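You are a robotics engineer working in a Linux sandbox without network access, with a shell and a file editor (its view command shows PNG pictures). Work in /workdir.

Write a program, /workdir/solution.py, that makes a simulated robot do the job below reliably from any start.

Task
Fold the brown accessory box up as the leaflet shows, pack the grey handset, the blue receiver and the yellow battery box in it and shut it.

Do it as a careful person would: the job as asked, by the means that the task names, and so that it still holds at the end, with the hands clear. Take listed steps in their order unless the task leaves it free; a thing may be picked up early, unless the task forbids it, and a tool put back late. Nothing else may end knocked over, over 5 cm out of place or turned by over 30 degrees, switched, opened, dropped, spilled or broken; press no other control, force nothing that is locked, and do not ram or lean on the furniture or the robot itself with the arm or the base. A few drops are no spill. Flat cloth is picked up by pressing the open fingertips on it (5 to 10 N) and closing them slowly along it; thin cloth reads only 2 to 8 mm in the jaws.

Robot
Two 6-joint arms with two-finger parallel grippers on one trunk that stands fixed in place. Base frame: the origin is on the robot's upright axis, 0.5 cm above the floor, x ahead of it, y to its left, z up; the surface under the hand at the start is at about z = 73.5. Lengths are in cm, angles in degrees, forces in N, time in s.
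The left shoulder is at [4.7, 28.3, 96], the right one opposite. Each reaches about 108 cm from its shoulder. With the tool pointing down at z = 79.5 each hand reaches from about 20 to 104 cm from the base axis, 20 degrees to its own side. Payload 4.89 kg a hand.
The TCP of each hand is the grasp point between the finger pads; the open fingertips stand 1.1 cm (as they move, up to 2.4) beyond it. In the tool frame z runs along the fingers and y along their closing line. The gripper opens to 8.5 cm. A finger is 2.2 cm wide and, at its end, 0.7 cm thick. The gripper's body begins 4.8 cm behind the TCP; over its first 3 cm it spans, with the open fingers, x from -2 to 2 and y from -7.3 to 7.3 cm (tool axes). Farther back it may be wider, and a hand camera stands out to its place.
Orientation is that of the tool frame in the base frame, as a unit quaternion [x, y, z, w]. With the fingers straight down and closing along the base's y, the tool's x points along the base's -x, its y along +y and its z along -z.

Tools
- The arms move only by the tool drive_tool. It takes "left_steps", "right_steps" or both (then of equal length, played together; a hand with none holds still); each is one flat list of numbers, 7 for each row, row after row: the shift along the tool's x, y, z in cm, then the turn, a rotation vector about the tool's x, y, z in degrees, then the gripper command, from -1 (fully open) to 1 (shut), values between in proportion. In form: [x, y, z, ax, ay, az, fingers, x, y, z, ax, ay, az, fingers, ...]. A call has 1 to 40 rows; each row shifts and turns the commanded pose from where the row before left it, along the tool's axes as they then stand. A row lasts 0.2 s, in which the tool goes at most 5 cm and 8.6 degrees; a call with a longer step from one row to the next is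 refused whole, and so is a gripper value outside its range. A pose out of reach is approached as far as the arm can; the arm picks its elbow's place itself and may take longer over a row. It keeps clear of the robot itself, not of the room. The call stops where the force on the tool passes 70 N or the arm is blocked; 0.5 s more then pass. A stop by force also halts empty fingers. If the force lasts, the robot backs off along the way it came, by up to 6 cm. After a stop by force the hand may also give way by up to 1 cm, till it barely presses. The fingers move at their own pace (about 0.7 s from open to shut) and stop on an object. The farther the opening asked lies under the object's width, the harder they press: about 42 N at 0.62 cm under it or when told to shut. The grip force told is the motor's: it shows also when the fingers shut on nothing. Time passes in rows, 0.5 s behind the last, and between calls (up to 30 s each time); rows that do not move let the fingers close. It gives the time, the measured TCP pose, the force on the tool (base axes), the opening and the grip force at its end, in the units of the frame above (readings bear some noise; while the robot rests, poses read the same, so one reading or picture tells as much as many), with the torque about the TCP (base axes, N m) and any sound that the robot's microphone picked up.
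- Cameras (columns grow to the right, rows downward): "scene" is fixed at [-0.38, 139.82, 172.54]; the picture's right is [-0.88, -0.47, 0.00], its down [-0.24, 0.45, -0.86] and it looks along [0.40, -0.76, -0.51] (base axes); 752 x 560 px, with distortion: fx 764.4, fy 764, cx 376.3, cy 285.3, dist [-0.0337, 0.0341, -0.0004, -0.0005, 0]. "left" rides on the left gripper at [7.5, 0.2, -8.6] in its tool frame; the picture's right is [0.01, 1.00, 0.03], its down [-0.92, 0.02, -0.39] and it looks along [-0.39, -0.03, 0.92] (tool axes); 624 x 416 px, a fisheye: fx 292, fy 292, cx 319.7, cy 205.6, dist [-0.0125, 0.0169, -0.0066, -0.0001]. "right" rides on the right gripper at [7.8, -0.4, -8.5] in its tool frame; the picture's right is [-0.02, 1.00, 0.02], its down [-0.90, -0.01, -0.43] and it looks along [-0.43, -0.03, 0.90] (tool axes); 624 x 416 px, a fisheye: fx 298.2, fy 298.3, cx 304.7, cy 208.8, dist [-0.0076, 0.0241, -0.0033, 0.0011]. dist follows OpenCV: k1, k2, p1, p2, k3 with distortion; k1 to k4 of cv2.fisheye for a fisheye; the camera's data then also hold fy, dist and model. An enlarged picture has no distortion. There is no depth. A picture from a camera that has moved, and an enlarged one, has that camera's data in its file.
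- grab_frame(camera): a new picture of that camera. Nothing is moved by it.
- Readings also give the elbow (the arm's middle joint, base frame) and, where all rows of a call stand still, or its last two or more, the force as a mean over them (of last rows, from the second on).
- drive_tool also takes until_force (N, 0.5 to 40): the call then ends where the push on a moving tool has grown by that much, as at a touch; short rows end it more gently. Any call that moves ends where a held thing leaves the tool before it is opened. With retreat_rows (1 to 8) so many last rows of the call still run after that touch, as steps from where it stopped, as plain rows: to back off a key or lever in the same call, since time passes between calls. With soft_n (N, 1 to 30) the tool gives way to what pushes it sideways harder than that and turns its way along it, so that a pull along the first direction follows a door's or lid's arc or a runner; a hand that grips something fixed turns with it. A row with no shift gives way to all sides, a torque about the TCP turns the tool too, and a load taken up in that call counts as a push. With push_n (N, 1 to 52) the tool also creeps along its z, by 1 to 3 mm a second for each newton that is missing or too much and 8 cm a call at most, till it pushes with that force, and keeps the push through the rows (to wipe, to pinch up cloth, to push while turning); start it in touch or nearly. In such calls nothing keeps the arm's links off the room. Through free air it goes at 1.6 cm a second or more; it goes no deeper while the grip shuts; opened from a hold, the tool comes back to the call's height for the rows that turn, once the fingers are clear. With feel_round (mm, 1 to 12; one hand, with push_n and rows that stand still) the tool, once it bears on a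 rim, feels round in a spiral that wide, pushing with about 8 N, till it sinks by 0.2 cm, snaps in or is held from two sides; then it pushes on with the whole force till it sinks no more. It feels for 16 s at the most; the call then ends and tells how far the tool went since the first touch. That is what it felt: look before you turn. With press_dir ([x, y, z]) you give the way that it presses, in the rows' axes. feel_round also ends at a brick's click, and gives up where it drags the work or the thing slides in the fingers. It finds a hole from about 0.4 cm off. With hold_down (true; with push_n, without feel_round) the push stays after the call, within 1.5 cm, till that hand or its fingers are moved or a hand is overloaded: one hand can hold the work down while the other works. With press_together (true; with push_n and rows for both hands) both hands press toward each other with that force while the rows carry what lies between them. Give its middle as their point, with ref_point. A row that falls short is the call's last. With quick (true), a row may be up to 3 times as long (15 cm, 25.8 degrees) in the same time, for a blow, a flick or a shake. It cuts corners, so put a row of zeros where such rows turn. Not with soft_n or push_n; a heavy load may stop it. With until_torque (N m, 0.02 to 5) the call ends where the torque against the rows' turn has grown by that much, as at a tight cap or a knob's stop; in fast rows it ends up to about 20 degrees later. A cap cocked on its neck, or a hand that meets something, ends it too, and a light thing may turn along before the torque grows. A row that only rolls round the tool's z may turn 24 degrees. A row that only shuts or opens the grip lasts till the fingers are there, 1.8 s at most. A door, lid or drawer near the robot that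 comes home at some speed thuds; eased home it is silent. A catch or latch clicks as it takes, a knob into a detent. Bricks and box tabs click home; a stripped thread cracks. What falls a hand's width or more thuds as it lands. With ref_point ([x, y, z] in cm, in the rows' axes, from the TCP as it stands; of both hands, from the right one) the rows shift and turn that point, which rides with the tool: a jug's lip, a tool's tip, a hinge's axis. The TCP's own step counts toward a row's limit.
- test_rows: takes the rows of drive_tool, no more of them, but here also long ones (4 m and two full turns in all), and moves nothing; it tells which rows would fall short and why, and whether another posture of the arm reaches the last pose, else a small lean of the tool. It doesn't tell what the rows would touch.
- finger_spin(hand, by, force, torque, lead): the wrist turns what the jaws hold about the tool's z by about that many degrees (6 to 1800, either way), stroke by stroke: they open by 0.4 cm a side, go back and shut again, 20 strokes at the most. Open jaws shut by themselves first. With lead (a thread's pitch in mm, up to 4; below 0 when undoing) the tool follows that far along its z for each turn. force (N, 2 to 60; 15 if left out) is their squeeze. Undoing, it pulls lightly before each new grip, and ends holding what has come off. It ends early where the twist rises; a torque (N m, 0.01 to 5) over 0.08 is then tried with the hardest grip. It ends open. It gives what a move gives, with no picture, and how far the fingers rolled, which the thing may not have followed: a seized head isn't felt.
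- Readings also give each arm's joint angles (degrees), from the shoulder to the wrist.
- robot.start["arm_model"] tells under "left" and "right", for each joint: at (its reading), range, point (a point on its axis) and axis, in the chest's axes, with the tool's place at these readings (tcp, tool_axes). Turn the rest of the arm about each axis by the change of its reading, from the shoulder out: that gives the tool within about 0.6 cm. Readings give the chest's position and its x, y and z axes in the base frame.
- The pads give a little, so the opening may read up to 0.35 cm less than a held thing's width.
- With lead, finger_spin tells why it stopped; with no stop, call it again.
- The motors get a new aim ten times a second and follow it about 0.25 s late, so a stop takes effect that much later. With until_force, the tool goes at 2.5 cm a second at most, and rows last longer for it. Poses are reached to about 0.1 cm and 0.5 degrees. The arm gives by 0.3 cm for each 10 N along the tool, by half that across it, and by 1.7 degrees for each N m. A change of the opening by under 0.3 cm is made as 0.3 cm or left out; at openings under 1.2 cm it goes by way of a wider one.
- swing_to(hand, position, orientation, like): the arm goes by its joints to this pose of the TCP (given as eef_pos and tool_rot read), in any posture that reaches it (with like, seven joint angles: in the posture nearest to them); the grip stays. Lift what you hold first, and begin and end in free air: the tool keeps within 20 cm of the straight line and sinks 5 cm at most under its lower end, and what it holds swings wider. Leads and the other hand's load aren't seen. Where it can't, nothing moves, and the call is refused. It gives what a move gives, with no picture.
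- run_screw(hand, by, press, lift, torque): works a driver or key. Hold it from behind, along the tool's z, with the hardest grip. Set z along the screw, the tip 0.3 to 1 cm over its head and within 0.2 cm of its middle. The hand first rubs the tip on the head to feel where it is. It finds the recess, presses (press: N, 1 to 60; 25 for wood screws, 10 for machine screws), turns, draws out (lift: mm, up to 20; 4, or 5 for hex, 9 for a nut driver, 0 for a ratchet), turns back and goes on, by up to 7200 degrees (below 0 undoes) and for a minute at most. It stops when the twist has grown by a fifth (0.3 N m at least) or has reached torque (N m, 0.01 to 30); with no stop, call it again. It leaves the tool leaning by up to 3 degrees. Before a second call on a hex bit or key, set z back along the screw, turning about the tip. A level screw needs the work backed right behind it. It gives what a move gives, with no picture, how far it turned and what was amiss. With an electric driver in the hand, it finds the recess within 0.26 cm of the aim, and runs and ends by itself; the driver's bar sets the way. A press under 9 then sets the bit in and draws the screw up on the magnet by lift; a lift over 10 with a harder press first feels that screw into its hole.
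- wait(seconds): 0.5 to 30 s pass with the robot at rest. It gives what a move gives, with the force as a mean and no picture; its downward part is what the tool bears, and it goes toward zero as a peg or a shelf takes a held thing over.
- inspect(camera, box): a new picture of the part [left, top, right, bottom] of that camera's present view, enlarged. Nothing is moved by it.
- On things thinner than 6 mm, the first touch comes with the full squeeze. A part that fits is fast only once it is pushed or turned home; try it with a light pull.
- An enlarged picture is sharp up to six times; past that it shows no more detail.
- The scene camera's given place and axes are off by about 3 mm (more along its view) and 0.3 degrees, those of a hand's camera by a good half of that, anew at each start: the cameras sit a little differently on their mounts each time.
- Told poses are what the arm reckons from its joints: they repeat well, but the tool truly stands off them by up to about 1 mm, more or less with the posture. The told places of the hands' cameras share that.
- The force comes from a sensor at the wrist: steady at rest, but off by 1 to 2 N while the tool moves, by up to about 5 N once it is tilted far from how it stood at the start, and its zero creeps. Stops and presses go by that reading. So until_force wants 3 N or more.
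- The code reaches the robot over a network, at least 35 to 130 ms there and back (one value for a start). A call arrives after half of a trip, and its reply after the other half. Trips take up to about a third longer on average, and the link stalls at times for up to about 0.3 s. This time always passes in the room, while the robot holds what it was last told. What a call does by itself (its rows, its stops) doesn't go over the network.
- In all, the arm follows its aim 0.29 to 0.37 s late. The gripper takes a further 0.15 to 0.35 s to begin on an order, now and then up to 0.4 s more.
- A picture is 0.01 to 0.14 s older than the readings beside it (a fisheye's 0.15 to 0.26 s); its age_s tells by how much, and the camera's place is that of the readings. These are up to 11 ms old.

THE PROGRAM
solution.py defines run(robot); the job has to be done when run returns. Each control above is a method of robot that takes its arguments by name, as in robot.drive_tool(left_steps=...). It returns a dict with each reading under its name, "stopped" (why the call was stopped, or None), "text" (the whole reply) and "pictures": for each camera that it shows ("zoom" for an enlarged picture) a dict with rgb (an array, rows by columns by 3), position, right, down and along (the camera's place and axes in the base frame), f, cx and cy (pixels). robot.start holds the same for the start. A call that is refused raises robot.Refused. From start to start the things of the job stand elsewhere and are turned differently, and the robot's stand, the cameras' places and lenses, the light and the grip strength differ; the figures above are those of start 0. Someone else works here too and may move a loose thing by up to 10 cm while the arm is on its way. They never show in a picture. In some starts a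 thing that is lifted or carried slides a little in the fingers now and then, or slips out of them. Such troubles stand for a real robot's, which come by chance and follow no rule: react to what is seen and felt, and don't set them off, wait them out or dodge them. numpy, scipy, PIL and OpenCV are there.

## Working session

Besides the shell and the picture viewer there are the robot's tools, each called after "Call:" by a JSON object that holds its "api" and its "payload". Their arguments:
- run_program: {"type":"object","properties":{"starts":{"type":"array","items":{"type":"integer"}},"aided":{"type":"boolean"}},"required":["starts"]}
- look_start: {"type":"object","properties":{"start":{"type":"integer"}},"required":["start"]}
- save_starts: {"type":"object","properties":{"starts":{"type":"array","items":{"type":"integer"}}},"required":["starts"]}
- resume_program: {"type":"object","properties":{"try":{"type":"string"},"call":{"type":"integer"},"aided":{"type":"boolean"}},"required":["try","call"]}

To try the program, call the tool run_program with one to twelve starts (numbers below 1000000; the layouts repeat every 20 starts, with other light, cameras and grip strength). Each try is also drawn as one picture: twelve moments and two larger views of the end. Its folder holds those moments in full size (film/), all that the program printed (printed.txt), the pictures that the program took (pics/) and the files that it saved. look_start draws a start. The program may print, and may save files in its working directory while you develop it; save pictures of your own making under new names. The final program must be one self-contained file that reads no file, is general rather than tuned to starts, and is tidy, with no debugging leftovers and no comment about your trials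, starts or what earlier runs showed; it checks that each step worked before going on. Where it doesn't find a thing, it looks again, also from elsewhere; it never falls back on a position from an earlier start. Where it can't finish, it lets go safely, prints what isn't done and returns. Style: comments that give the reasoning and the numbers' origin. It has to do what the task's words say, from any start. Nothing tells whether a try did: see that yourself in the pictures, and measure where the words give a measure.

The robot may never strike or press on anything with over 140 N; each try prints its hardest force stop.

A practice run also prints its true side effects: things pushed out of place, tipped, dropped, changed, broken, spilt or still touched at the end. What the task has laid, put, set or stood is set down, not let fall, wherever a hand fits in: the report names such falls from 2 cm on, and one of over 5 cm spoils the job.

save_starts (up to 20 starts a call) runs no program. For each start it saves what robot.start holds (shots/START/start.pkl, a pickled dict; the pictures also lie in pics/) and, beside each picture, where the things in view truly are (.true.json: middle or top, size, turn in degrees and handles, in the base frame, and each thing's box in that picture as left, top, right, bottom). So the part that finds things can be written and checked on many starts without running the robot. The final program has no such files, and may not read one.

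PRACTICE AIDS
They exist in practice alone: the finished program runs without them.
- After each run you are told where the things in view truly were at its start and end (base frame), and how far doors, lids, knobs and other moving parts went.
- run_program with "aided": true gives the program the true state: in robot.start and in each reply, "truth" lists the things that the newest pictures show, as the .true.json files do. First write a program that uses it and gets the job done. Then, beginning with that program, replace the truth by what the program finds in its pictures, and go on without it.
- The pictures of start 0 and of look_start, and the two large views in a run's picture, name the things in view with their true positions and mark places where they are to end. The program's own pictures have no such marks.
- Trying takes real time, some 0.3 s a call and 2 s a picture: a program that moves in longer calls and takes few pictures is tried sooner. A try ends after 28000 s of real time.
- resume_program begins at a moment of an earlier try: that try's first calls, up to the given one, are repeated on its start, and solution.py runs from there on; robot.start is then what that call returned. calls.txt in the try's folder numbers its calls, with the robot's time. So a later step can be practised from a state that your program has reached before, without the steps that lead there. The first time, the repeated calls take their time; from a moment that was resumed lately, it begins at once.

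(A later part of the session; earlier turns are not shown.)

```bash
cd /workdir && cat dev/core2.py
```

```text
# ---------------------------------------------------------------------------------------------
# Shapes. Each is a list of slabs: (points round the slab's mid-plane, its thickness as a vector).
def outline(*corners, pitch=0.5):
    corners = np.array([(x, y, 0) for x, y in corners], float)
    return np.vstack([np.linspace(a, b, max(int(norm(b - a) / pitch), 1), endpoint=False)
                      for a, b in zip(corners, np.roll(corners, -1, 0))])


def both_halves(*corners):
    return outline(*corners, *[(-x, y) for x, y in reversed(corners)])


def cut_panels():
    """{name: (the panel it hangs on, direction away from the hinge, hinge's distance, outline)}"""
    top, inner = LID_Y + TOP, LID_Y + TOP + INNER
    panels = {
        "front": ("floor", -Y, END_Y, both_halves((8.78, -END_Y), (8.78, -LID_Y))),
        "top": ("front", -Y, LID_Y, both_halves((8.4, -LID_Y), (8.4, -top))),
        "inner": ("top", -Y, top, both_halves((8.35, -top), (8.08, -inner), (6.6, -inner), (6.3, -inner - CARD),
                                              (3.2, -inner - CARD), (2.9, -inner))),
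        "back": ("floor", Y, END_Y, both_halves((SIDE_X, END_Y), (SIDE_X, LID_Y))),
        "lid": ("back", Y, LID_Y, both_halves((WING_X, LID_Y), (WING_X, FLAP_Y))),
        "flap": ("lid", Y, FLAP_Y, both_halves((7.75, FLAP_Y), (6.55, FLAP_Y + FLAP)))}
    for side, s in SIDES.items():
        flip, rim = vec(s, 1, 1), SIDE_X + WALL
        panels[side + " side"] = ("floor", s * X, SIDE_X, flip * outline(
            (SIDE_X, -EAR_Y), (rim, -EAR_Y), (rim, EAR_Y), (SIDE_X, EAR_Y)))
        panels[side + " wing"] = ("lid", s * X, WING_X, flip * outline(
            (WING_X, 12.85), (9, 13.1), (9.9, 13.85), (10.8, 15.1), (11.5, 16.55), (11.5, 25.5), (WING_X, 26.8)))
        for end, e, tip in (("front", -1, 13.08), ("back", 1, 12.68)):
            panels[f"{side} {end} ear"] = (side + " side", e * Y, EAR_Y, vec(s, e, 1) * outline(
                (8.95, EAR_Y), (12.55, EAR_Y), (12.55, tip - 1.9), (11.5, tip), (8.95, tip)))
    return panels


SIDES = {"near": -1, "far": 1}
FLOOR = both_halves((SIDE_X, -END_Y), (SIDE_X, END_Y))
PANELS = cut_panels()


def box_shape(frame, folds):
    """The blank with its creases bent by folds ({panel: degrees}; flat where not given). The front
    wall's three creases spring back alike, so one angle stands for them all."""
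    folds = {**folds, **dict.fromkeys(("top", "inner"), folds.get("front", 0))}
    placed = {"floor": (np.eye(3), Z * CARD / 2, FLOOR)}
    for name, (parent, out, distance, points) in PANELS.items():
        R, shift, _ = placed[parent]
        S = R @ rot(np.cross(out, Z), folds.get(name, 0))
        placed[name] = (S, shift + (R - S) @ out * distance, points)
    return [(frame.world(points @ R.T + shift), frame.axes @ R[:, 2] * CARD) for R, shift, points in placed.values()]


# The ways that an item can stand: which of its measures then run across, along and up.
FLAT, ON_SIDE, ON_END = (0, 1, 2), (2, 1, 0), (0, 2, 1)


class Item(Frame):
    """An item's frame: at its middle, y along it, z out of the face that is uppermost."""

    def __init__(self, name, stance, x, y, z, yaw, pitch=0, roll=0):
        super().__init__(x, y, z, yaw)
        self.name, self.stance, self.tilt = name, stance, (pitch, roll)
        self.axes = self.axes @ rot(X, pitch) @ rot(Y, roll)
        width, length, self.height = np.take(ITEMS[name], stance)
        self.too_tall = self.height > WALL - CARD
        self.outline = self.world(both_halves((width / 2, -length / 2), (width / 2, length / 2)))
        self.shape = [(self.outline, self.axes[:, 2] * self.height)]
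        # The grip's span, and the way that the fingers' sides face. The short battery box is taken
        # by its ends, so that the jaws close the same way for all three items in the box.
        self.span, self.along = (length, -X) if length < 6 and not self.too_tall else (width, Y)

    def moved(self, x, y, yaw):
        return Item(self.name, self.stance, x, y, self.origin[2], yaw, *self.tilt)

    def levelled(self, z):
        return Item(self.name, self.stance, *self.origin[:2], z, self.yaw)

    def grip(self, way, pitch, roll=0, play=0):
        """The hand round the item, its camera that way along it, leaning along and across it. The
        fingertips stay 0.45 cm above its foot; one that stands tall is taken by its top 1.2 cm."""
        low = self.height - 1.2 if self.too_tall else 0.45 + 1.1 * abs(sind(pitch)) + (self.span / 2 + 1.7) * abs(sind(roll))
        along = rot(self.along, roll) @ leaning(way * self.along, pitch)
        return self.pose(Z * (low - self.height / 2), along, way * self.along, self.span).opened(self.span + play)


def resting(name, stance, x, y, z, yaw=0, roll=0):
    """The item on a surface at height z, turned so that the jaws close square to the yaw."""
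    item = Item(name, stance, 0, 0, 0, 0, 0, roll)
    return Item(name, stance, x, y, z - np.vstack(faces(item.shape))[:, 2].min(), yaw + 90 * item.along[1], 0, roll)


# ---------------------------------------------------------------------------------------------
# Seeing. Colours are taken as tints, (log red/green, log blue/green) less the table's own, which
# brightness, shade and a camera's cast leave alone. These are the tints of the things' paints.
TINTS = {"table": (0, 0), "card": (0.42, -0.15), "handset": (0.2, 0.06),
         "receiver": (-0.11, 0.55), "battery box": (0.35, -0.75)}
CELL = 0.5
GRID = np.stack(np.meshgrid(np.arange(30, 115, CELL), np.arange(-80, 80, CELL), [0], indexing="ij"), -1)[:, :, 0]


def cells(points):
    """Column and row of points on the plan of the table."""
    return ((points - GRID[0, 0]) / CELL)[..., 1::-1]


def sample(image, at, outside=np.nan):
    return ndimage.map_coordinates(image, [np.atleast_1d(at[..., 1]), np.atleast_1d(at[..., 0])],
                                   output=float, order=1, cval=outside)


def filled(size, polygons):
    image = np.zeros(size[:2], np.uint8)
    for polygon in polygons:
        cv2.fillPoly(image, [np.rint(polygon * 16).astype(np.int32)], 1, shift=4)
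    return image


def footprint(shape):
    return filled(GRID.shape, [cells(points) for points, _ in shape]) > 0


def distance_to(mask):
    return ndimage.distance_transform_edt(~mask) * CELL


class View:
    """A hand camera's picture, sorted into the paints."""

    def __init__(self, picture, hand, mount):
        self.picture = picture
        self.remount(mount)
        self.colour = np.log(cv2.GaussianBlur(picture["rgb"].astype(np.float32), (0, 0), 0.9) + 4)
        self.tint = self.colour[..., ::2] - self.colour[..., 1:2]
        # The lens goes dark 64 degrees off its axis, and the hand's own fingers are in the way.
        rows, columns = np.indices(self.tint.shape[:2])
        self.hidden = np.hypot(columns - picture["cx"], rows - picture["cy"]) > picture["f"] * np.radians(64)
        pad, tip = hand.width / 2, tip_length(hand.width) + 0.2
        pads = [(1.3, y, z) for y in (pad - 0.2, pad + 1.5) for z in (tip, tip - 4.2)]
        links = [(2.1, pad, tip - 3.8), (2.1, pad + 3.4, tip - 3.8), (2.1, 7.3, -7), (2.1, 0, -7)]
        palm = [(2.2, y, z) for y in (0, 4) for z in (-4.4, -8)]
        for part, s in product((pads, links, palm), (-1, 1)):
            points = np.vstack([part * vec(1, s, 1), part * vec(-1, s, 1)]) @ hand.R.T + hand.p
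            self.hidden |= filled(rows.shape, [cv2.convexHull(self.pixels(points).astype(np.float32))]) > 0

    def remount(self, mount):
        """Correct the camera's told place by a shift and a turn along its own axes."""
        told = np.column_stack([self.picture[key] for key in ("right", "down", "along")])
        self.eye = self.picture["position"] + told @ mount[:3]
        self.axes = told @ Rotation.from_rotvec(mount[3:], degrees=True).as_matrix()

    def pixels(self, points):
        lens, q = self.picture, (points - self.eye) @ self.axes
        off = np.hypot(q[..., :1], q[..., 1:2]) + 1e-9
        angle = np.arctan2(off, q[..., 2:])
        bend = np.polyval([*lens["dist"][::-1], 1], np.minimum(angle, 1.3) ** 2)
        return q[..., :2] / off * angle * bend * (lens["f"], lens["fy"]) + (lens["cx"], lens["cy"])

    def table_tint(self, z):
        """The commonest green in the part of the table that the hands work on."""
        at = self.pixels(GRID[50:110:2, 70:250:2].reshape(-1, 3) + Z * z)
        at = at[sample(self.hidden, at, 1) == 0]
        tints = np.column_stack([sample(self.tint[..., i], at) for i in (0, 1)])
        tint = np.median(tints[tints[:, 0] <= np.median(tints[:, 0])], 0)
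        for _ in range(5):
            tint = np.median(tints[norm(tints - tint, axis=1) < 0.1], 0)
        return tint

    def sort(self, table):
        """Give each pixel its share (0 to 1, NaN where hidden) of each paint."""
        tint = self.tint - table
        off = {paint: norm(tint - np.float32(own), axis=2) for paint, own in TINTS.items()}
        self.share = {}
        for paint in TINTS:
            rival = np.min([off[other] for other in TINTS if other != paint], 0)
            self.share[paint] = np.clip(0.5 + (rival - off[paint]) * 6, 0, 1)
        # Card shades into the table through grey, so grey counts only where it is broad. It is
        # then the other hand, the leaflet or an item, and tells nothing about the card behind.
        other = ndimage.binary_opening(np.maximum(self.share["table"], self.share["card"]) < 0.5, np.ones((4, 4)))
        self.share["card"] = np.clip(0.5 + (off["table"] - off["card"]) * 3, 0, 1)
        self.share["card"][ndimage.binary_dilation(other, iterations=2)] = np.nan
        # White paper can be as little as 0.2 redder than the table.
        self.share["table"] *= np.clip(0.5 + (0.11 - tint[..., 0]) * 12, 0, 1)
        for share in self.share.values():
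            share[self.hidden] = np.nan
        return self

    def plan(self, image, z):
        return sample(image, self.pixels(GRID + Z * z))


def plan_of(views, paint, z):
    """On the plan at height z: 1 where all views show the paint, -1 where none, 0 where unseen."""
    votes = np.array([view.plan(view.share[paint], z) * 2 - 1 for view in views])
    return (np.nansum(votes, 0) / np.maximum(np.isfinite(votes).sum(0), 1)).astype(np.float32)


def search(plan, shape_at, yaws, allowed=True):
    """Slide and turn a shape over the plan; it should be all paint, and a 1.5 cm rim round it none.
    Returns the best x, y, yaw and its score, which is 1 for a perfect match and 0 for a blank."""
    best = (0, 0, 0, -1)
    for yaw in yaws:
        polygons = [points[:, 1::-1] / CELL for points, _ in shape_at(yaw)]
        reach = int(np.abs(np.vstack(polygons)).max()) + 5
        body = filled((2 * reach + 1,) * 2, [polygon + reach for polygon in polygons]) > 0
        rim = ndimage.binary_dilation(body, iterations=4) & ~ndimage.binary_dilation(body)
        score = cv2.filter2D(plan, -1, (body / body.sum() - rim / rim.sum()) / 2, borderType=cv2.BORDER_CONSTANT) * allowed
        if score.max() > best[3]:
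            best = (*GRID.reshape(-1, 3)[score.argmax(), :2], yaw, score.max())
    return best


def faces(shape, parts=(-0.5, 0.5)):
    return [points + thickness * part for points, thickness in shape for part in parts]


def silhouette(view, shape):
    return filled(view.hidden.shape, [view.pixels(face) for face in faces(shape, (-0.5, 0, 0.5))])


def find_edges(view, paint, shape, window):
    """For the points on the shape's silhouette, where the paint ends within that many cm.
    Returns their indices, for each the edge as a line in the picture (scaled to read in cm), and
    how many points of the silhouette are in sight at all."""
    rings = [view.pixels(face) for face in faces(shape)]
    at, along = np.vstack(rings), np.vstack([np.roll(ring, -1, 0) - np.roll(ring, 1, 0) for ring in rings])
    normal = along[:, ::-1] * (1, -1) / (norm(along, axis=1, keepdims=True) + 1e-9)
    mask = silhouette(view, shape)
    normal *= np.where(sample(mask, at + 2 * normal) > 0.5, -1, 1)[:, None]
    scale = view.picture["f"] / norm(np.vstack(faces(shape)) - view.eye, axis=1)
    half = np.maximum(window * scale, 3.5)
    steps = half[:, None] * np.linspace(-1, 1, 49)[1::2]
    probes = at[:, None] + normal[:, None] * steps[..., None]
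    expected, seen = sample(mask, probes) > 0.5, sample(view.share[paint], probes)
    visible = ((expected == (steps < 0)) | (abs(steps) < 1.3)).all(1) & np.isfinite(seen).all(1)
    good = visible & (seen[:, 0] > 0.7) & (seen[:, -1] < 0.3)
    offset = (at * normal).sum(1) + (2 * seen.mean(1) - 1) * half
    return np.flatnonzero(good), (normal / scale[:, None])[good], (offset / scale)[good], visible.sum()


def fit(views, paint, shape_of, guess, spread, windows=(1.2, 0.7, 0.35)):
    """Adjust the numbers that shape_of takes till its silhouette lies on the paint's edges.
    Returns them, and what part of the silhouette in sight then lies within 0.3 cm of an edge."""
    guess, spread = np.array(guess, float), np.array(spread, float)
    change = np.zeros(len(guess))
    for window in windows:
        edges = [find_edges(view, paint, shape_of(guess + change * spread), window) for view in views]

        def misses(change):
            points = np.vstack(faces(shape_of(guess + change * spread)))
            return np.concatenate([(view.pixels(points[which]) * normal).sum(1) - offset
                                   for view, (which, normal, offset, _) in zip(views, edges)])

        # Gauss-Newton with Cauchy weights. Neighbouring points err together, so each counts
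        # as if it were off by 0.3 cm.
        miss = misses(change)
        slope = np.column_stack([(misses(change + 0.01 * d) - miss) / 0.01 for d in np.eye(len(guess))])
        start = miss - slope @ change
        for _ in range(5):
            weighted = slope.T / (1 + (3 * miss / window) ** 2) / 0.3 ** 2
            change = -np.linalg.solve(weighted @ slope + np.eye(len(guess)), weighted @ start)
            miss = start + slope @ change
    return guess + change * spread, (abs(miss) < 0.3).sum() / max(sum(edge[3] for edge in edges), 20)


def measure_fold(views, frame, folds, name):
    """The angle of one crease whose silhouette covers most card and least table. Where the panel
    stands in front of other card no angle is better than another, and the expected one is kept."""
    def mismatch(angle):
        shape = box_shape(frame, {**folds, name: angle})
        wrong = sum(np.nansum(1 - 2 * view.share["card"][silhouette(view, shape) > 0]) for view in views)
        return wrong + 2 * abs(angle - folds[name])

    return min(range(-60 if name.endswith("ear") else 0, 121, 5), key=mismatch)


def behind(shape, views, paint):
    """The views, with no say on that paint where the shape may be hiding it."""
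    for view in views:
        view.share[paint][(silhouette(view, shape) > 0) & (view.share[paint] < 0.7)] = np.nan
    return views


def search_item(views, like, allowed):
    """Where the plan shows an item that lies as high and as tilted as this one."""
    return search(plan_of(views, like.name, like.origin[2]), lambda yaw: like.moved(0, 0, yaw).shape,
                  like.yaw + np.arange(-90, 90, 10), allowed)


def fit_tumbled(views, name, z, allowed):
    """An item that may stand any way up, on the table, another item or the walls, or lean on them.
    Returns it and its match."""
    def placed(stance):
        likes = [resting(name, stance, 0, 0, z + height) for height in (0.15, 1.2, 2.5, 4.4)]
        *place, _, like = max(((*search_item(views, like, allowed), like) for like in likes), key=itemgetter(3))
        return like.moved(*place)

    def fitted(item, tilt):
        guess, spread = (*item.origin, item.yaw, *tilt), (1, 1, 1, 10, 15, 15) if tilt else (1, 1, 0.3, 10)
        found, match = fit(views, name, lambda p: Item(name, item.stance, *p).shape, guess, spread, (1.2, 1, 0.7, 0.35))
        item = Item(name, item.stance, *found)
        overlap = sum(np.nansum(2 * view.share[name][silhouette(view, item.shape) > 0] - 1) for view in views)
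        # Sides in the shade take on the table's green, which looks like a lean; so a lean must be clear.
        return overlap * (0.92 - norm(item.tilt) / 500 if tilt else 1), item, match

    starts = [placed(FLAT), placed(ON_SIDE)]
    starts += [resting(name, ON_END, *starts[0].origin[:2], z, starts[0].yaw + turn) for turn in range(0, 180, 45)]
    tilts = [(), *product((0, -30, 30), repeat=2)]
    return max((fitted(*start) for start in product(starts, tilts)), key=itemgetter(0))[1:]


def table_margin(views, z):
    """For each cell of the plan, how far it lies inside the table's near edge and its two ends.
    The floor is green too, so an edge is a long straight step in colour with the table's on one side."""
    plans = [(np.dstack([view.plan(view.colour[..., i], z) for i in range(3)]), view.plan(view.share["table"], z),
              np.nan_to_num(view.plan(view.share["card"], z))) for view in views]

    def edge(inward, turns, offsets, stretch):
        steps = []
        for colour, table, card in plans:
            def moved(image, count):
                return np.roll(image, np.rint(-count * inward[:2]).astype(int), (0, 1))
            step = np.clip(norm(moved(colour, 1) - moved(colour, -1), axis=2) / 0.15, 0, 1)
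            steps.append(step * np.minimum(moved(table, 3), moved(table, 8)) * (1 - moved(card, -2)))
        step = np.nansum(steps, 0) / np.maximum(np.isfinite(steps).sum(0), 1)
        normals = [rot(Z, turn) @ inward for turn in turns]
        score = np.array([sample(step, cells(offsets[:, None, None] * normal + stretch @ rot(Z, turn).T), 0).mean(1)
                          for turn, normal in zip(turns, normals)])
        i, j = np.unravel_index(score.argmax(), score.shape)
        return turns[i], offsets[j], GRID @ normals[i] - offsets[j], score.max()

    turn, near, margin, _ = edge(X, np.arange(-15, 15, 0.5), np.arange(34, 64, 0.25), np.arange(-50, 50)[:, None] * Y)
    for s in (-1, 1):
        *_, end, score = edge(s * Y, turn + vec(-1, 0, 1), np.arange(-76, -42, 0.25), (near + np.arange(2, 45))[:, None] * X)
        if score > 0.5:
            margin = np.minimum(margin, end)
    return margin


class Table:
    """Where there is room: for each cell, the distance to the table's edge and to what stands on it."""

    def __init__(self, views, z, loose):
        self.margins = table_margin(views, z)
        # One view of the bare top is enough: the others may see the leaflet leaning over it.
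        bare = np.any([view.plan(view.share["table"], z) > 0.5 for view in views], 0)
        taken = ~ndimage.binary_opening(bare, iterations=2) & (self.margins > 1.5) & (distance_to(footprint(loose)) > 1.2)
        self.clearances = distance_to(ndimage.binary_opening(taken, np.ones((4, 4))))

    def margin(self, points):
        return sample(self.margins, cells(points), -5)

    def clearance(self, points):
        return sample(self.clearances, cells(points), 50)
```

```bash
cd /workdir && sed -n 1,420p dev/core3.py
```

```text
# ---------------------------------------------------------------------------------------------
# Room to work. The blank is folded lying across in front of the robot, one hand at each end.
# Where fingertips are set on the table beside it, what it covers, and what the hands sweep low down:
LANDINGS = vec((-14.3, -3.6, 0), (-14.3, -1.4, 0), (-13, 20.4, 0), (-13, 22.6, 0), (0, -18.5, 0), (0, 32.5, 0))
HULL = both_halves((8.2, -17), (12.75, -12), (12.75, 11), (11.5, 25.5), (6.6, 31))[::3]
ROOM = both_halves((8, -24), (13.5, -12), (15.2, -4), (15.2, -1), (13.2, 11), (14, 20), (14, 23), (7, 33))[::3]


def near(frame, radius):
    return norm((GRID - frame.origin)[..., :2], axis=2) < radius


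def lack(values, wanted):
    return max(wanted - np.min(values), 0)


def room_left(points, start, goal):
    """How far points lie outside all that is swept by sliding the blank to the goal and folding it."""
    areas = [(start.toward(goal, part), (14, 25.5)) for part in (0.2, 0.4, 0.6, 0.8)] + [(goal, (16.3, 27.5))]
    outside = [(abs(frame.local(points) - MIDDLE)[..., :2] - half).max(-1) for frame, half in areas]
    rolling_hand = (abs(goal.local(points) - (-3, -20, 0))[..., :2] - (7, 6)).max(-1)
    return np.min(outside + [rolling_hand], 0)


def in_the_way(items, start, goal):
    return [name for name, item in items.items() if room_left(item.outline, start, goal).min() < 0]


def working_place(table, items, box, slack):
    """Where best to fold; the blank's own frame if that is within slack of the best."""
    straight = 90 - 90 * box.mirror

    def awkwardness(frame):
        far_side = frame.pose((13.6, -2.5, 0), leaning(X, 4), Y, 0)
        cramped = (lack(table.margin(frame.world(LANDINGS)), 1.5) ** 2 + lack(table.clearance(frame.world(ROOM)), 2) ** 2
                   + overreach("right" if box.mirror > 0 else "left", far_side + 2 * X) ** 2)
        # Both arms are at ease with the floor 63 cm ahead and 4 cm toward the hand that rolls the front.
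        return 2 * cramped + norm(vec(frame.origin[0] - 63, frame.origin[1] * box.mirror + 4, wrap(frame.yaw - straight)) / 5) ** 2

    def with_the_way(frame):
        swept = [table.clearance(box.toward(frame, part).world(HULL)) for part in (0.25, 0.5, 0.75)]
        return awkwardness(frame) + 3 * lack(swept, 1) + 1.5 * len(in_the_way(items, box, frame))

    frames = [Frame(x, y * box.mirror, box.origin[2], straight + turn, box.mirror)
              for x in np.arange(56, 73, 0.7) for y in range(-16, 7, 2) for turn in range(-12, 13, 2)]
    best = min(sorted(frames, key=awkwardness)[:250], key=with_the_way)
    return box if with_the_way(box) < with_the_way(best) + slack else best


def parking_place(table, items, name, start, goal):
    """The item on the nearest spot where it is out of the way and easy to take again."""
    rooms = [room_left(GRID, start, goal) - 3, table.margins - 3, table.clearances - 8,
             82 - norm((abs(GRID) - SHOULDER["left"])[..., :2], axis=2)]
    rooms += [distance_to(footprint(items[other].shape)) - 4.5 for other in items if other != name]
    cramped = np.maximum(norm(ITEMS[name][:2]) / 2 - np.min(rooms, 0), 0)
    cost = norm((GRID - items[name].origin)[..., :2], axis=2) + 30 * cramped
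    x, y, _ = GRID.reshape(-1, 3)[cost.argmin()]
    # One that stands tall is set down leaning 40 degrees: past its balance, it sinks on its broad face.
    return resting(name, items[name].stance, x, y, goal.origin[2], 0, 40 * np.sign(y) * items[name].too_tall)


# Where the items go in the box. This leaves 1.5 cm or more for each finger, and 1.3 cm for the wings.
SPOTS = {"handset": (-1.2, 3.7), "receiver": (-1.8, -2.6), "battery box": (5.4, -2.3)}


def finger_gap(pose, points):
    """How far the points stay off the fingers, which thicken by 1 cm over their last 4."""
    x, y, z = ((points - pose.tips) @ pose.R).T
    return np.max([abs(x) - 1.1 + 0.1 * z, abs(y) - pose.width / 2 - 0.7 + 0.25 * z, z], 0).min()


def bulk(pose):
    """The hand's outermost points: its camera, its wrist and the two knuckles."""
    return vec((10, 2, -9), (10, -2, -9), (-5.5, 0, -10), (0, 7, -3), (0, -7, -3)) @ pose.R.T + pose.p


def too_far_back(table, hand, pose):
    """Whether the pose is out of reach, or has the hand at the leaflet."""
    return overreach(hand, pose) > 1.5 or table.clearance(bulk(pose)).min() < 1


def best_grip(table, item, hand, obstacles):
    """Upright with the camera toward the robot if it can be; else turned round or leaning, to
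    keep off the leaflet or to reach. A lean across the jaws tips the item, so it is the last resort.
    The jaws open 2 cm wider than the item, or less where there is no room for that."""
    def awkwardness(choice):
        pose, (_, pitch, roll, play) = item.grip(*choice), choice
        return (abs(pitch) / 8 + abs(roll) / 2.5 - play + pose.R[0, 0] + 50 * (pose.R[0, 0] > 0.6) + 5 * overreach(hand, pose)
                + 2 * lack(table.clearance(bulk(pose)), 2.5) + 3 * lack(bulk(pose)[:, 2] - item.origin[2], 3)
                + 30 * lack(finger_gap(pose, obstacles), 0.3))

    return min(product((1, -1), (0, 10, -10, 20, -20), (0, 4, -4, 8, -8, 12, -12), (2, 0.9)), key=awkwardness)


class Job:
    def __init__(self, robot):
        self.robot, self.arms = robot, Arms(robot)
        self.tints, self.items, self.folds = {}, {}, {}
        self.mounts = {hand: np.zeros(6) for hand in HANDS}
        self.box = self.place = self.table = None
        # The table's height as the task tells it, until it has been seen and felt.
        self.z = 73.5

    # ----- Moving about -----
    @property
    def front(self):
        """The hand at the front wall's end of the blank."""
        return "right" if self.box.mirror > 0 else "left"

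    @property
    def back(self):
        return "left" if self.box.mirror > 0 else "right"

    def outward(self, hand):
        return Y if hand == self.back else -Y

    def upright(self, x, y, height, camera_side=-X):
        return Frame(x, y, self.z, 0).pose(Z * height, -Z, camera_side, 8.5)

    def raised(self, hand, pose, height):
        """With the fingertips at least that high, and drawn in if the arm does not reach so far up there."""
        pose += Z * max(0, self.z + height - pose.tips[2])
        return pose + homeward(hand, pose.p) * max(overreach(hand, pose) - 2, 0)

    def hover(self, goals, height=7.0):
        """Up, and across to over the goals, at a height that clears the box's 4.4 cm walls."""
        ways = {}
        for hand, goal in goals.items():
            here, there = self.raised(hand, self.arms.aim[hand], height), self.raised(hand, goal, height)
            # The last joint can't go round, so the camera swings by way of the robot's side.
            swings = here.R[1, 0] * there.R[1, 0] < 0 and here.R[0, 0] + there.R[0, 0] > -0.3
            between = Pose((here.p + there.p) / 2, tool_axes(-Z, -X), there.width) if swings else here
            ways[hand] = [here, between, there]
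        self.arms.move(ways)
        self.arms.await_fingers(goals)

    def travel(self, goals, height=7.0, check=False):
        """Hover and come down to the goals; with check, only if the box is still seen in its place."""
        self.hover(goals, height)
        if check and not self.box_in_place(self.look()):
            raise Trouble("the box is no longer where it was")
        self.arms.move({hand: [goal + Z * min(1.5, (self.arms.aim[hand].p - goal.p)[2]), goal] for hand, goal in goals.items()})

    def stand_aside(self, *hands):
        self.hover({hand: self.upright(55, 36 * HANDS[hand], 20) for hand in hands}, 20)

    def let_go(self):
        """Loosen the fingers where they are, and lift them out."""
        arms = self.arms
        poses = {hand: arms.at(hand) for hand in HANDS}
        poses = {hand: pose.opened(min(pose.width + 0.8, 8.5)) + Z * 0.2 for hand, pose in poses.items()}
        arms.move({hand: [pose] for hand, pose in poses.items()})
        arms.await_fingers(HANDS)
        arms.move({hand: [self.raised(hand, pose, 20)] for hand, pose in poses.items()}, step=2)

    def carefully(self, step, *arguments):
        """Returns whether the step ran through; if not, the hands are lifted clear for a new look."""
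        try:
            step(*arguments)
            return True
        except Trouble as trouble:
            print("Looking again:", trouble)
            log('  AGAIN', trouble)
            self.let_go()
            return False

    # ----- Looking -----
    def look(self, hands=HANDS):
        # The pictures are a quarter of a second old, so the arms must have been still that long.
        self.arms.wait(0.5)
        views = []
        for hand in hands:
            view = View(self.robot.grab_frame(camera=hand)["pictures"][hand], self.arms.at(hand), self.mounts[hand])
            if hand not in self.tints:
                self.tints[hand] = view.table_tint(self.z)
            views.append(view.sort(self.tints[hand]))
        return views

    def look_around(self):
        """Ever more views of the table, from well above the 27 cm high leaflet."""
        views = []
        for x, y in ((56, 16), (72, 34), (82, 16), (62, 52)):
            self.hover({hand: self.upright(x, y * side, 37) for hand, side in HANDS.items()}, 30)
            views += self.look()
            if len(views) > 2:
                yield views

    def spot_item(self, like, views, allowed, least=0.5):
        """Look in the allowed cells for an item that lies like this one; it is noted if it is there."""
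        *place, score = search_item(views, like, allowed)
        views = behind(self.walls(), views, like.name)
        place, match = max((fit(views, like.name, lambda p: like.moved(*p).shape, start, (1, 1, 8))
                            for start in (place, (*like.origin[:2], like.yaw))), key=itemgetter(1))
        log('  item', like.name, place, round(score, 2), round(match, 2))
        if score > least and match > 0.25:
            self.items[like.name] = like.moved(*place)
            return True
        return False

    def spot_blank(self, views):
        x, y, yaw, score = search(plan_of(views, "card", self.z), lambda yaw: box_shape(Frame(0, 0, 0, yaw), {}), range(0, 360, 4))
        found, match = fit(views, "card", lambda p: box_shape(Frame(*p), {}), (x, y, self.z, yaw), (1, 1, 1, 3))
        log('  blank', found, round(score, 2), round(match, 2))
        if score < 0.5 or match < 0.3:
            return False
        self.box, self.z = blank_frame(*found), found[2]
        return True

    def spot_items(self, views):
        top = table_margin(views, self.z) > 0
        # The leaflet is as colourless as the handset, and with half a rim round it a corner scores 0.6.
        return all([self.spot_item(resting(name, FLAT, 0, 0, self.z), views, top, 0.68 if name == "handset" else 0.5)
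                    for name in ITEMS])

    def calibrate(self, views, height_spread):
        """The cameras' mounts are told only to about 0.2 cm and 0.2 degrees. The flat blank's size is
        known, so seen from several sides and heights it serves as a gauge for them."""
        def shape(p):
            for view, mount in zip(views, cycle(p[4:].reshape(2, 6))):
                view.remount(mount)
            return box_shape(Frame(*p[:4]), {})

        found, match = fit(views, "card", shape, [*self.box.origin[:2], self.z, self.box.yaw] + [0] * 12,
                           [1, 1, height_spread, 3] + [0.2, 0.2, 0.35, 0.2, 0.2, 0.2] * 2)
        log('  calib', found, round(match, 2))
        if match < 0.85:
            raise Trouble("the pictures of the blank do not agree")
        shape(found)
        self.box, self.z, self.mounts = blank_frame(*found[:4]), found[2], dict(zip(HANDS, found[4:].reshape(2, 6)))

    def survey(self):
        views = next(filter(self.spot_blank, self.look_around()), None)
        if views is None:
            raise Trouble("the blank was not found")
        close = self.look_at_box()
        self.calibrate(views + close, 1)
        self.feel_table()
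        self.calibrate(views + close, 0.03)
        views = next(filter(self.spot_items, chain([views], self.look_around())), None)
        if views is None:
            raise Trouble("the three items were not all found")
        loose = box_shape(self.box, {}) + [item.shape[0] for item in self.items.values()]
        self.table = Table(views, self.z, loose)

    def walls(self):
        return [slab for slab in box_shape(self.box, self.folds) if slab[0][:, 2].max() > self.z + 1]

    def find_item(self, name):
        free = (self.table.margins > 0) & (self.table.clearances > 0)
        for views in self.look_around():
            item, match = fit_tumbled(behind(self.walls(), views, name), name, self.z, free)
            if match > 0.45:
                self.items[name] = item
                return
        raise Trouble(f"the {name} is nowhere to be seen on the table")

    def fit_box(self, views, start, folds):
        """The match, frame and folds of the best fit from a start. A raised lid swings far for a
        few degrees, so its creases are fitted too."""
        free = ("back", "lid", "flap") if folds.get("back") else ()

        def state(p):
            return Frame(p[0], p[1], self.z, p[2], start.mirror), {**folds, **dict(zip(free, p[3:]))}

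        found, match = fit(views, "card", lambda p: box_shape(*state(p)),
                           [*start.origin[:2], start.yaw] + [folds[name] for name in free], [1, 1, 3] + [8] * len(free))
        return match, *state(found)

    def places_to_try(self, views):
        """Where the box was, where the plan shows it best, then all round within 10 cm."""
        box = self.box
        yield box
        x, y, yaw, _ = search(plan_of(views, "card", self.z), lambda yaw: box_shape(Frame(0, 0, 0, yaw, box.mirror), self.folds),
                              box.yaw + np.arange(-45, 46, 3))
        yield Frame(x, y, self.z, yaw, box.mirror)
        for shift in sorted(product(range(-10, 11, 2), range(-10, 11, 2), [0]), key=norm)[1:90]:
            yield Frame(*(box.origin + shift), box.yaw, box.mirror)

    def look_at_box(self):
        """From over the blank's two ends. Once the lid is up the back hand looks from behind instead,
        which shows the lid's height: from under it while it stands open, from above when it is down."""
        x, y, _ = self.box.world(MIDDLE)
        poses = {hand: self.upright(min(x, 68), y + 14 * side, 20, side * Y) for hand, side in HANDS.items()}
        if self.lid_angle() < 40:
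            self.hover(poses, 20)
        else:
            poses[self.back] = self.box.pose((0, 29, 10) if self.lid_angle() < 120 else (0, 20, 22), leaning(Y, 40), Y, 8.5)
            self.travel(poses, 22)
        return self.look()

    def lid_angle(self):
        return self.folds.get("back", 0) + self.folds.get("lid", 0)

    def locate_box(self, *creases):
        """Measure where the box is, and how far these creases are bent."""
        for views in chain([self.look_at_box()], self.look_around()):
            best = (0,)
            for count, start in enumerate(self.places_to_try(views)):
                best = max(best, self.fit_box(views, start, self.folds), key=itemgetter(0))
                if best[0] > (0.65 if count else 0.9):
                    break
            if best[0] > 0.35:
                _, box, folds = best
                for name in creases:
                    folds = {**folds, name: measure_fold(views, box, folds, name)}
                measured = self.fit_box(views, box, folds)
                log('  box match', round(best[0], 2), count, round(measured[0], 2), [round(best[2][name]) for name in creases], [round(measured[2][name]) for name in creases])
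                match, box, folds = measured if measured[0] > best[0] - 0.02 else best
                if match > 0.5:
                    self.box, self.folds = box, folds
                    return
        raise Trouble("the box is not to be made out")

    def box_in_place(self, views):
        """One camera alone can be off by 0.9 cm, two together by half of that."""
        match, box, _ = self.fit_box(views, self.box, self.folds)
        log('  confirm', box.origin - self.box.origin, round(box.yaw - self.box.yaw, 2), round(match, 2))
        return match > 0.4 and norm(box.origin - self.box.origin) < 1.5 / len(views)

    def feel_table(self):
        """The cameras give the table's height to 0.3 cm, which is all of the card's thickness."""
        hand = self.front
        touch = min((Frame(*self.box.world(y * Y), 0).pose(Z * CARD, -Z, HANDS[hand] * Y, 0) for y in (0, 6, 16)),
                    key=lambda pose: overreach(hand, pose))
        self.travel({hand: touch + Z * 1.2}, check=True)
        self.arms.press({hand: touch + Z * 0.2}, 5)
        self.z = self.arms.at(hand).tips[2] - CARD
        self.arms.go(hand, touch + Z * 7)

    # ----- Carrying the items -----
    def way_out(self, hand, pose):
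        """The nearest pose toward the shoulder where the hand can turn clear of the leaflet."""
        poses = [pose + homeward(hand, pose.p) * length for length in range(0, 28, 3)]
        return next((pose for pose in poses if self.table.clearance(pose.p)[0] > 14), poses[-1])

    def holds(self, hand, item):
        """Empty jaws go on to the opening asked, 0.3 cm or more under the span, and press with nothing."""
        return self.arms.now[hand + "_grasp_force"] > 1.5 and -0.2 < self.arms.at(hand).width - item.span < 0.5

    def obstacles(self, item):
        """Points on the edges of all that stands up round an item."""
        points = np.vstack(faces(self.walls() + [other.shape[0] for name, other in self.items.items() if name != item.name]))
        return points[points[:, 2] > self.z + 2 * CARD]

    def can_grip(self, item, hand):
        obstacles = self.obstacles(item)
        grip = item.grip(*best_grip(self.table, item, hand, obstacles))
        steep = grip.R[2, 2] < -cosd(45) and abs(grip.R[2, 1]) < sind(25)
        return steep and finger_gap(grip, obstacles) > 0.15 and not too_far_back(self.table, hand, grip)

    def approach(self, hand, pose):
        """To 8 cm over the table there, turning on the way while still clear of the leaflet."""
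        over = self.raised(hand, pose, 8)
        self.hover({hand: self.way_out(hand, over)})
        self.arms.go(hand, over)

    def draw_out(self, item, hand):
        """An item that leans on something, lies close to it or too far back is drawn out by the shut
        fingers on its top, which have three times the hold on it that the table or the card has."""
        obstacles = self.obstacles(item)
        grip = item.grip(*best_grip(self.table, item, hand, obstacles))
        if too_far_back(self.table, hand, grip):
            away = homeward(hand, item.origin)
            lean, side, length = 30, away, 6
        else:
            apart = (item.origin - obstacles) * vec(1, 1, 0)
            away = unit((apart / (norm(apart, axis=1, keepdims=True) + 1) ** 4).sum(0))
            lean, side, length = 0, grip.R[:, 0], 2.5
        face = Frame(*item.world(Z * item.height / 2), 0)
        tops = [leaned_home(hand, face.pose(off * away, -Z, side, 0), lean) for off in (0, 0.4, 0.8, 1.2)]
        top = min(tops, key=lambda top: lack(finger_gap(top, obstacles), 0.2))
        self.approach(hand, top)
        self.arms.go(hand, top + Z * 1.5)
        self.arms.press({hand: top}, 5)
        self.arms.go(hand, self.arms.aim[hand] + length * away, step=0.6)
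        self.arms.go(hand, self.raised(hand, self.arms.aim[hand], 8))

    def pick(self, item, hand):
        """Returns the way round and the lean with which the hand holds the item."""
        arms, obstacles = self.arms, self.obstacles(item)
        self.approach(hand, item.grip(*best_grip(self.table, item, hand, obstacles)).opened(8.5))
        if not self.spot_item(item, self.look([hand]), near(item, 3)):
            raise Trouble(f"the {item.name} is no longer where it was")
        item = self.items[item.name]
        choice = best_grip(self.table, item, hand, obstacles)
        ready = item.grip(*choice)
        if norm(spin(arms.aim[hand].R, ready.R)) > 30:
            arms.go(hand, self.way_out(hand, arms.aim[hand]))
            self.approach(hand, ready)
        arms.go(hand, ready + ready.R[:, 2] * -4.2)
        arms.await_fingers([hand])
        if arms.go(hand, ready, until_force=8):
            raise Trouble(f"the fingers met something on the way round the {item.name}")
        # A light grip, 10 to 20 N: the jaws close by their smallest step, 0.3 cm, till they press that hard.
        for under in (0.3, 0.6):
            arms.go(hand, *[ready.opened(item.span - under)] * 2)
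            arms.await_fingers([hand])
            if arms.now[hand + "_grasp_force"] > 9:
                break
        if not self.holds(hand, item):
            raise Trouble(f"the fingers did not get hold of the {item.name}")
        return choice[:2]

    def carry(self, item, hand, *way):
        def check_load():
            if not self.holds(hand, item):
                raise Trouble(f"the {item.name} slipped out of the fingers")

        self.arms.go(hand, *way, step=3.5, check_load=check_load)
        check_load()

    def lower(self, hand, goal):
        """Lower what the hand holds till it bears. Returns whether that was at the goal's height,
        give or take a slide in the fingers, rather than on top of something."""
        if not self.arms.go(hand, goal + Z * 0.6, until_force=6):
            self.arms.go(hand, goal + Z * -0.6, step=0.15, until_force=4)
        log('  set down', self.arms.at(hand).p - goal.p, self.arms.force(hand))
        return self.arms.at(hand).p[2] < goal.p[2] + 1.3
```

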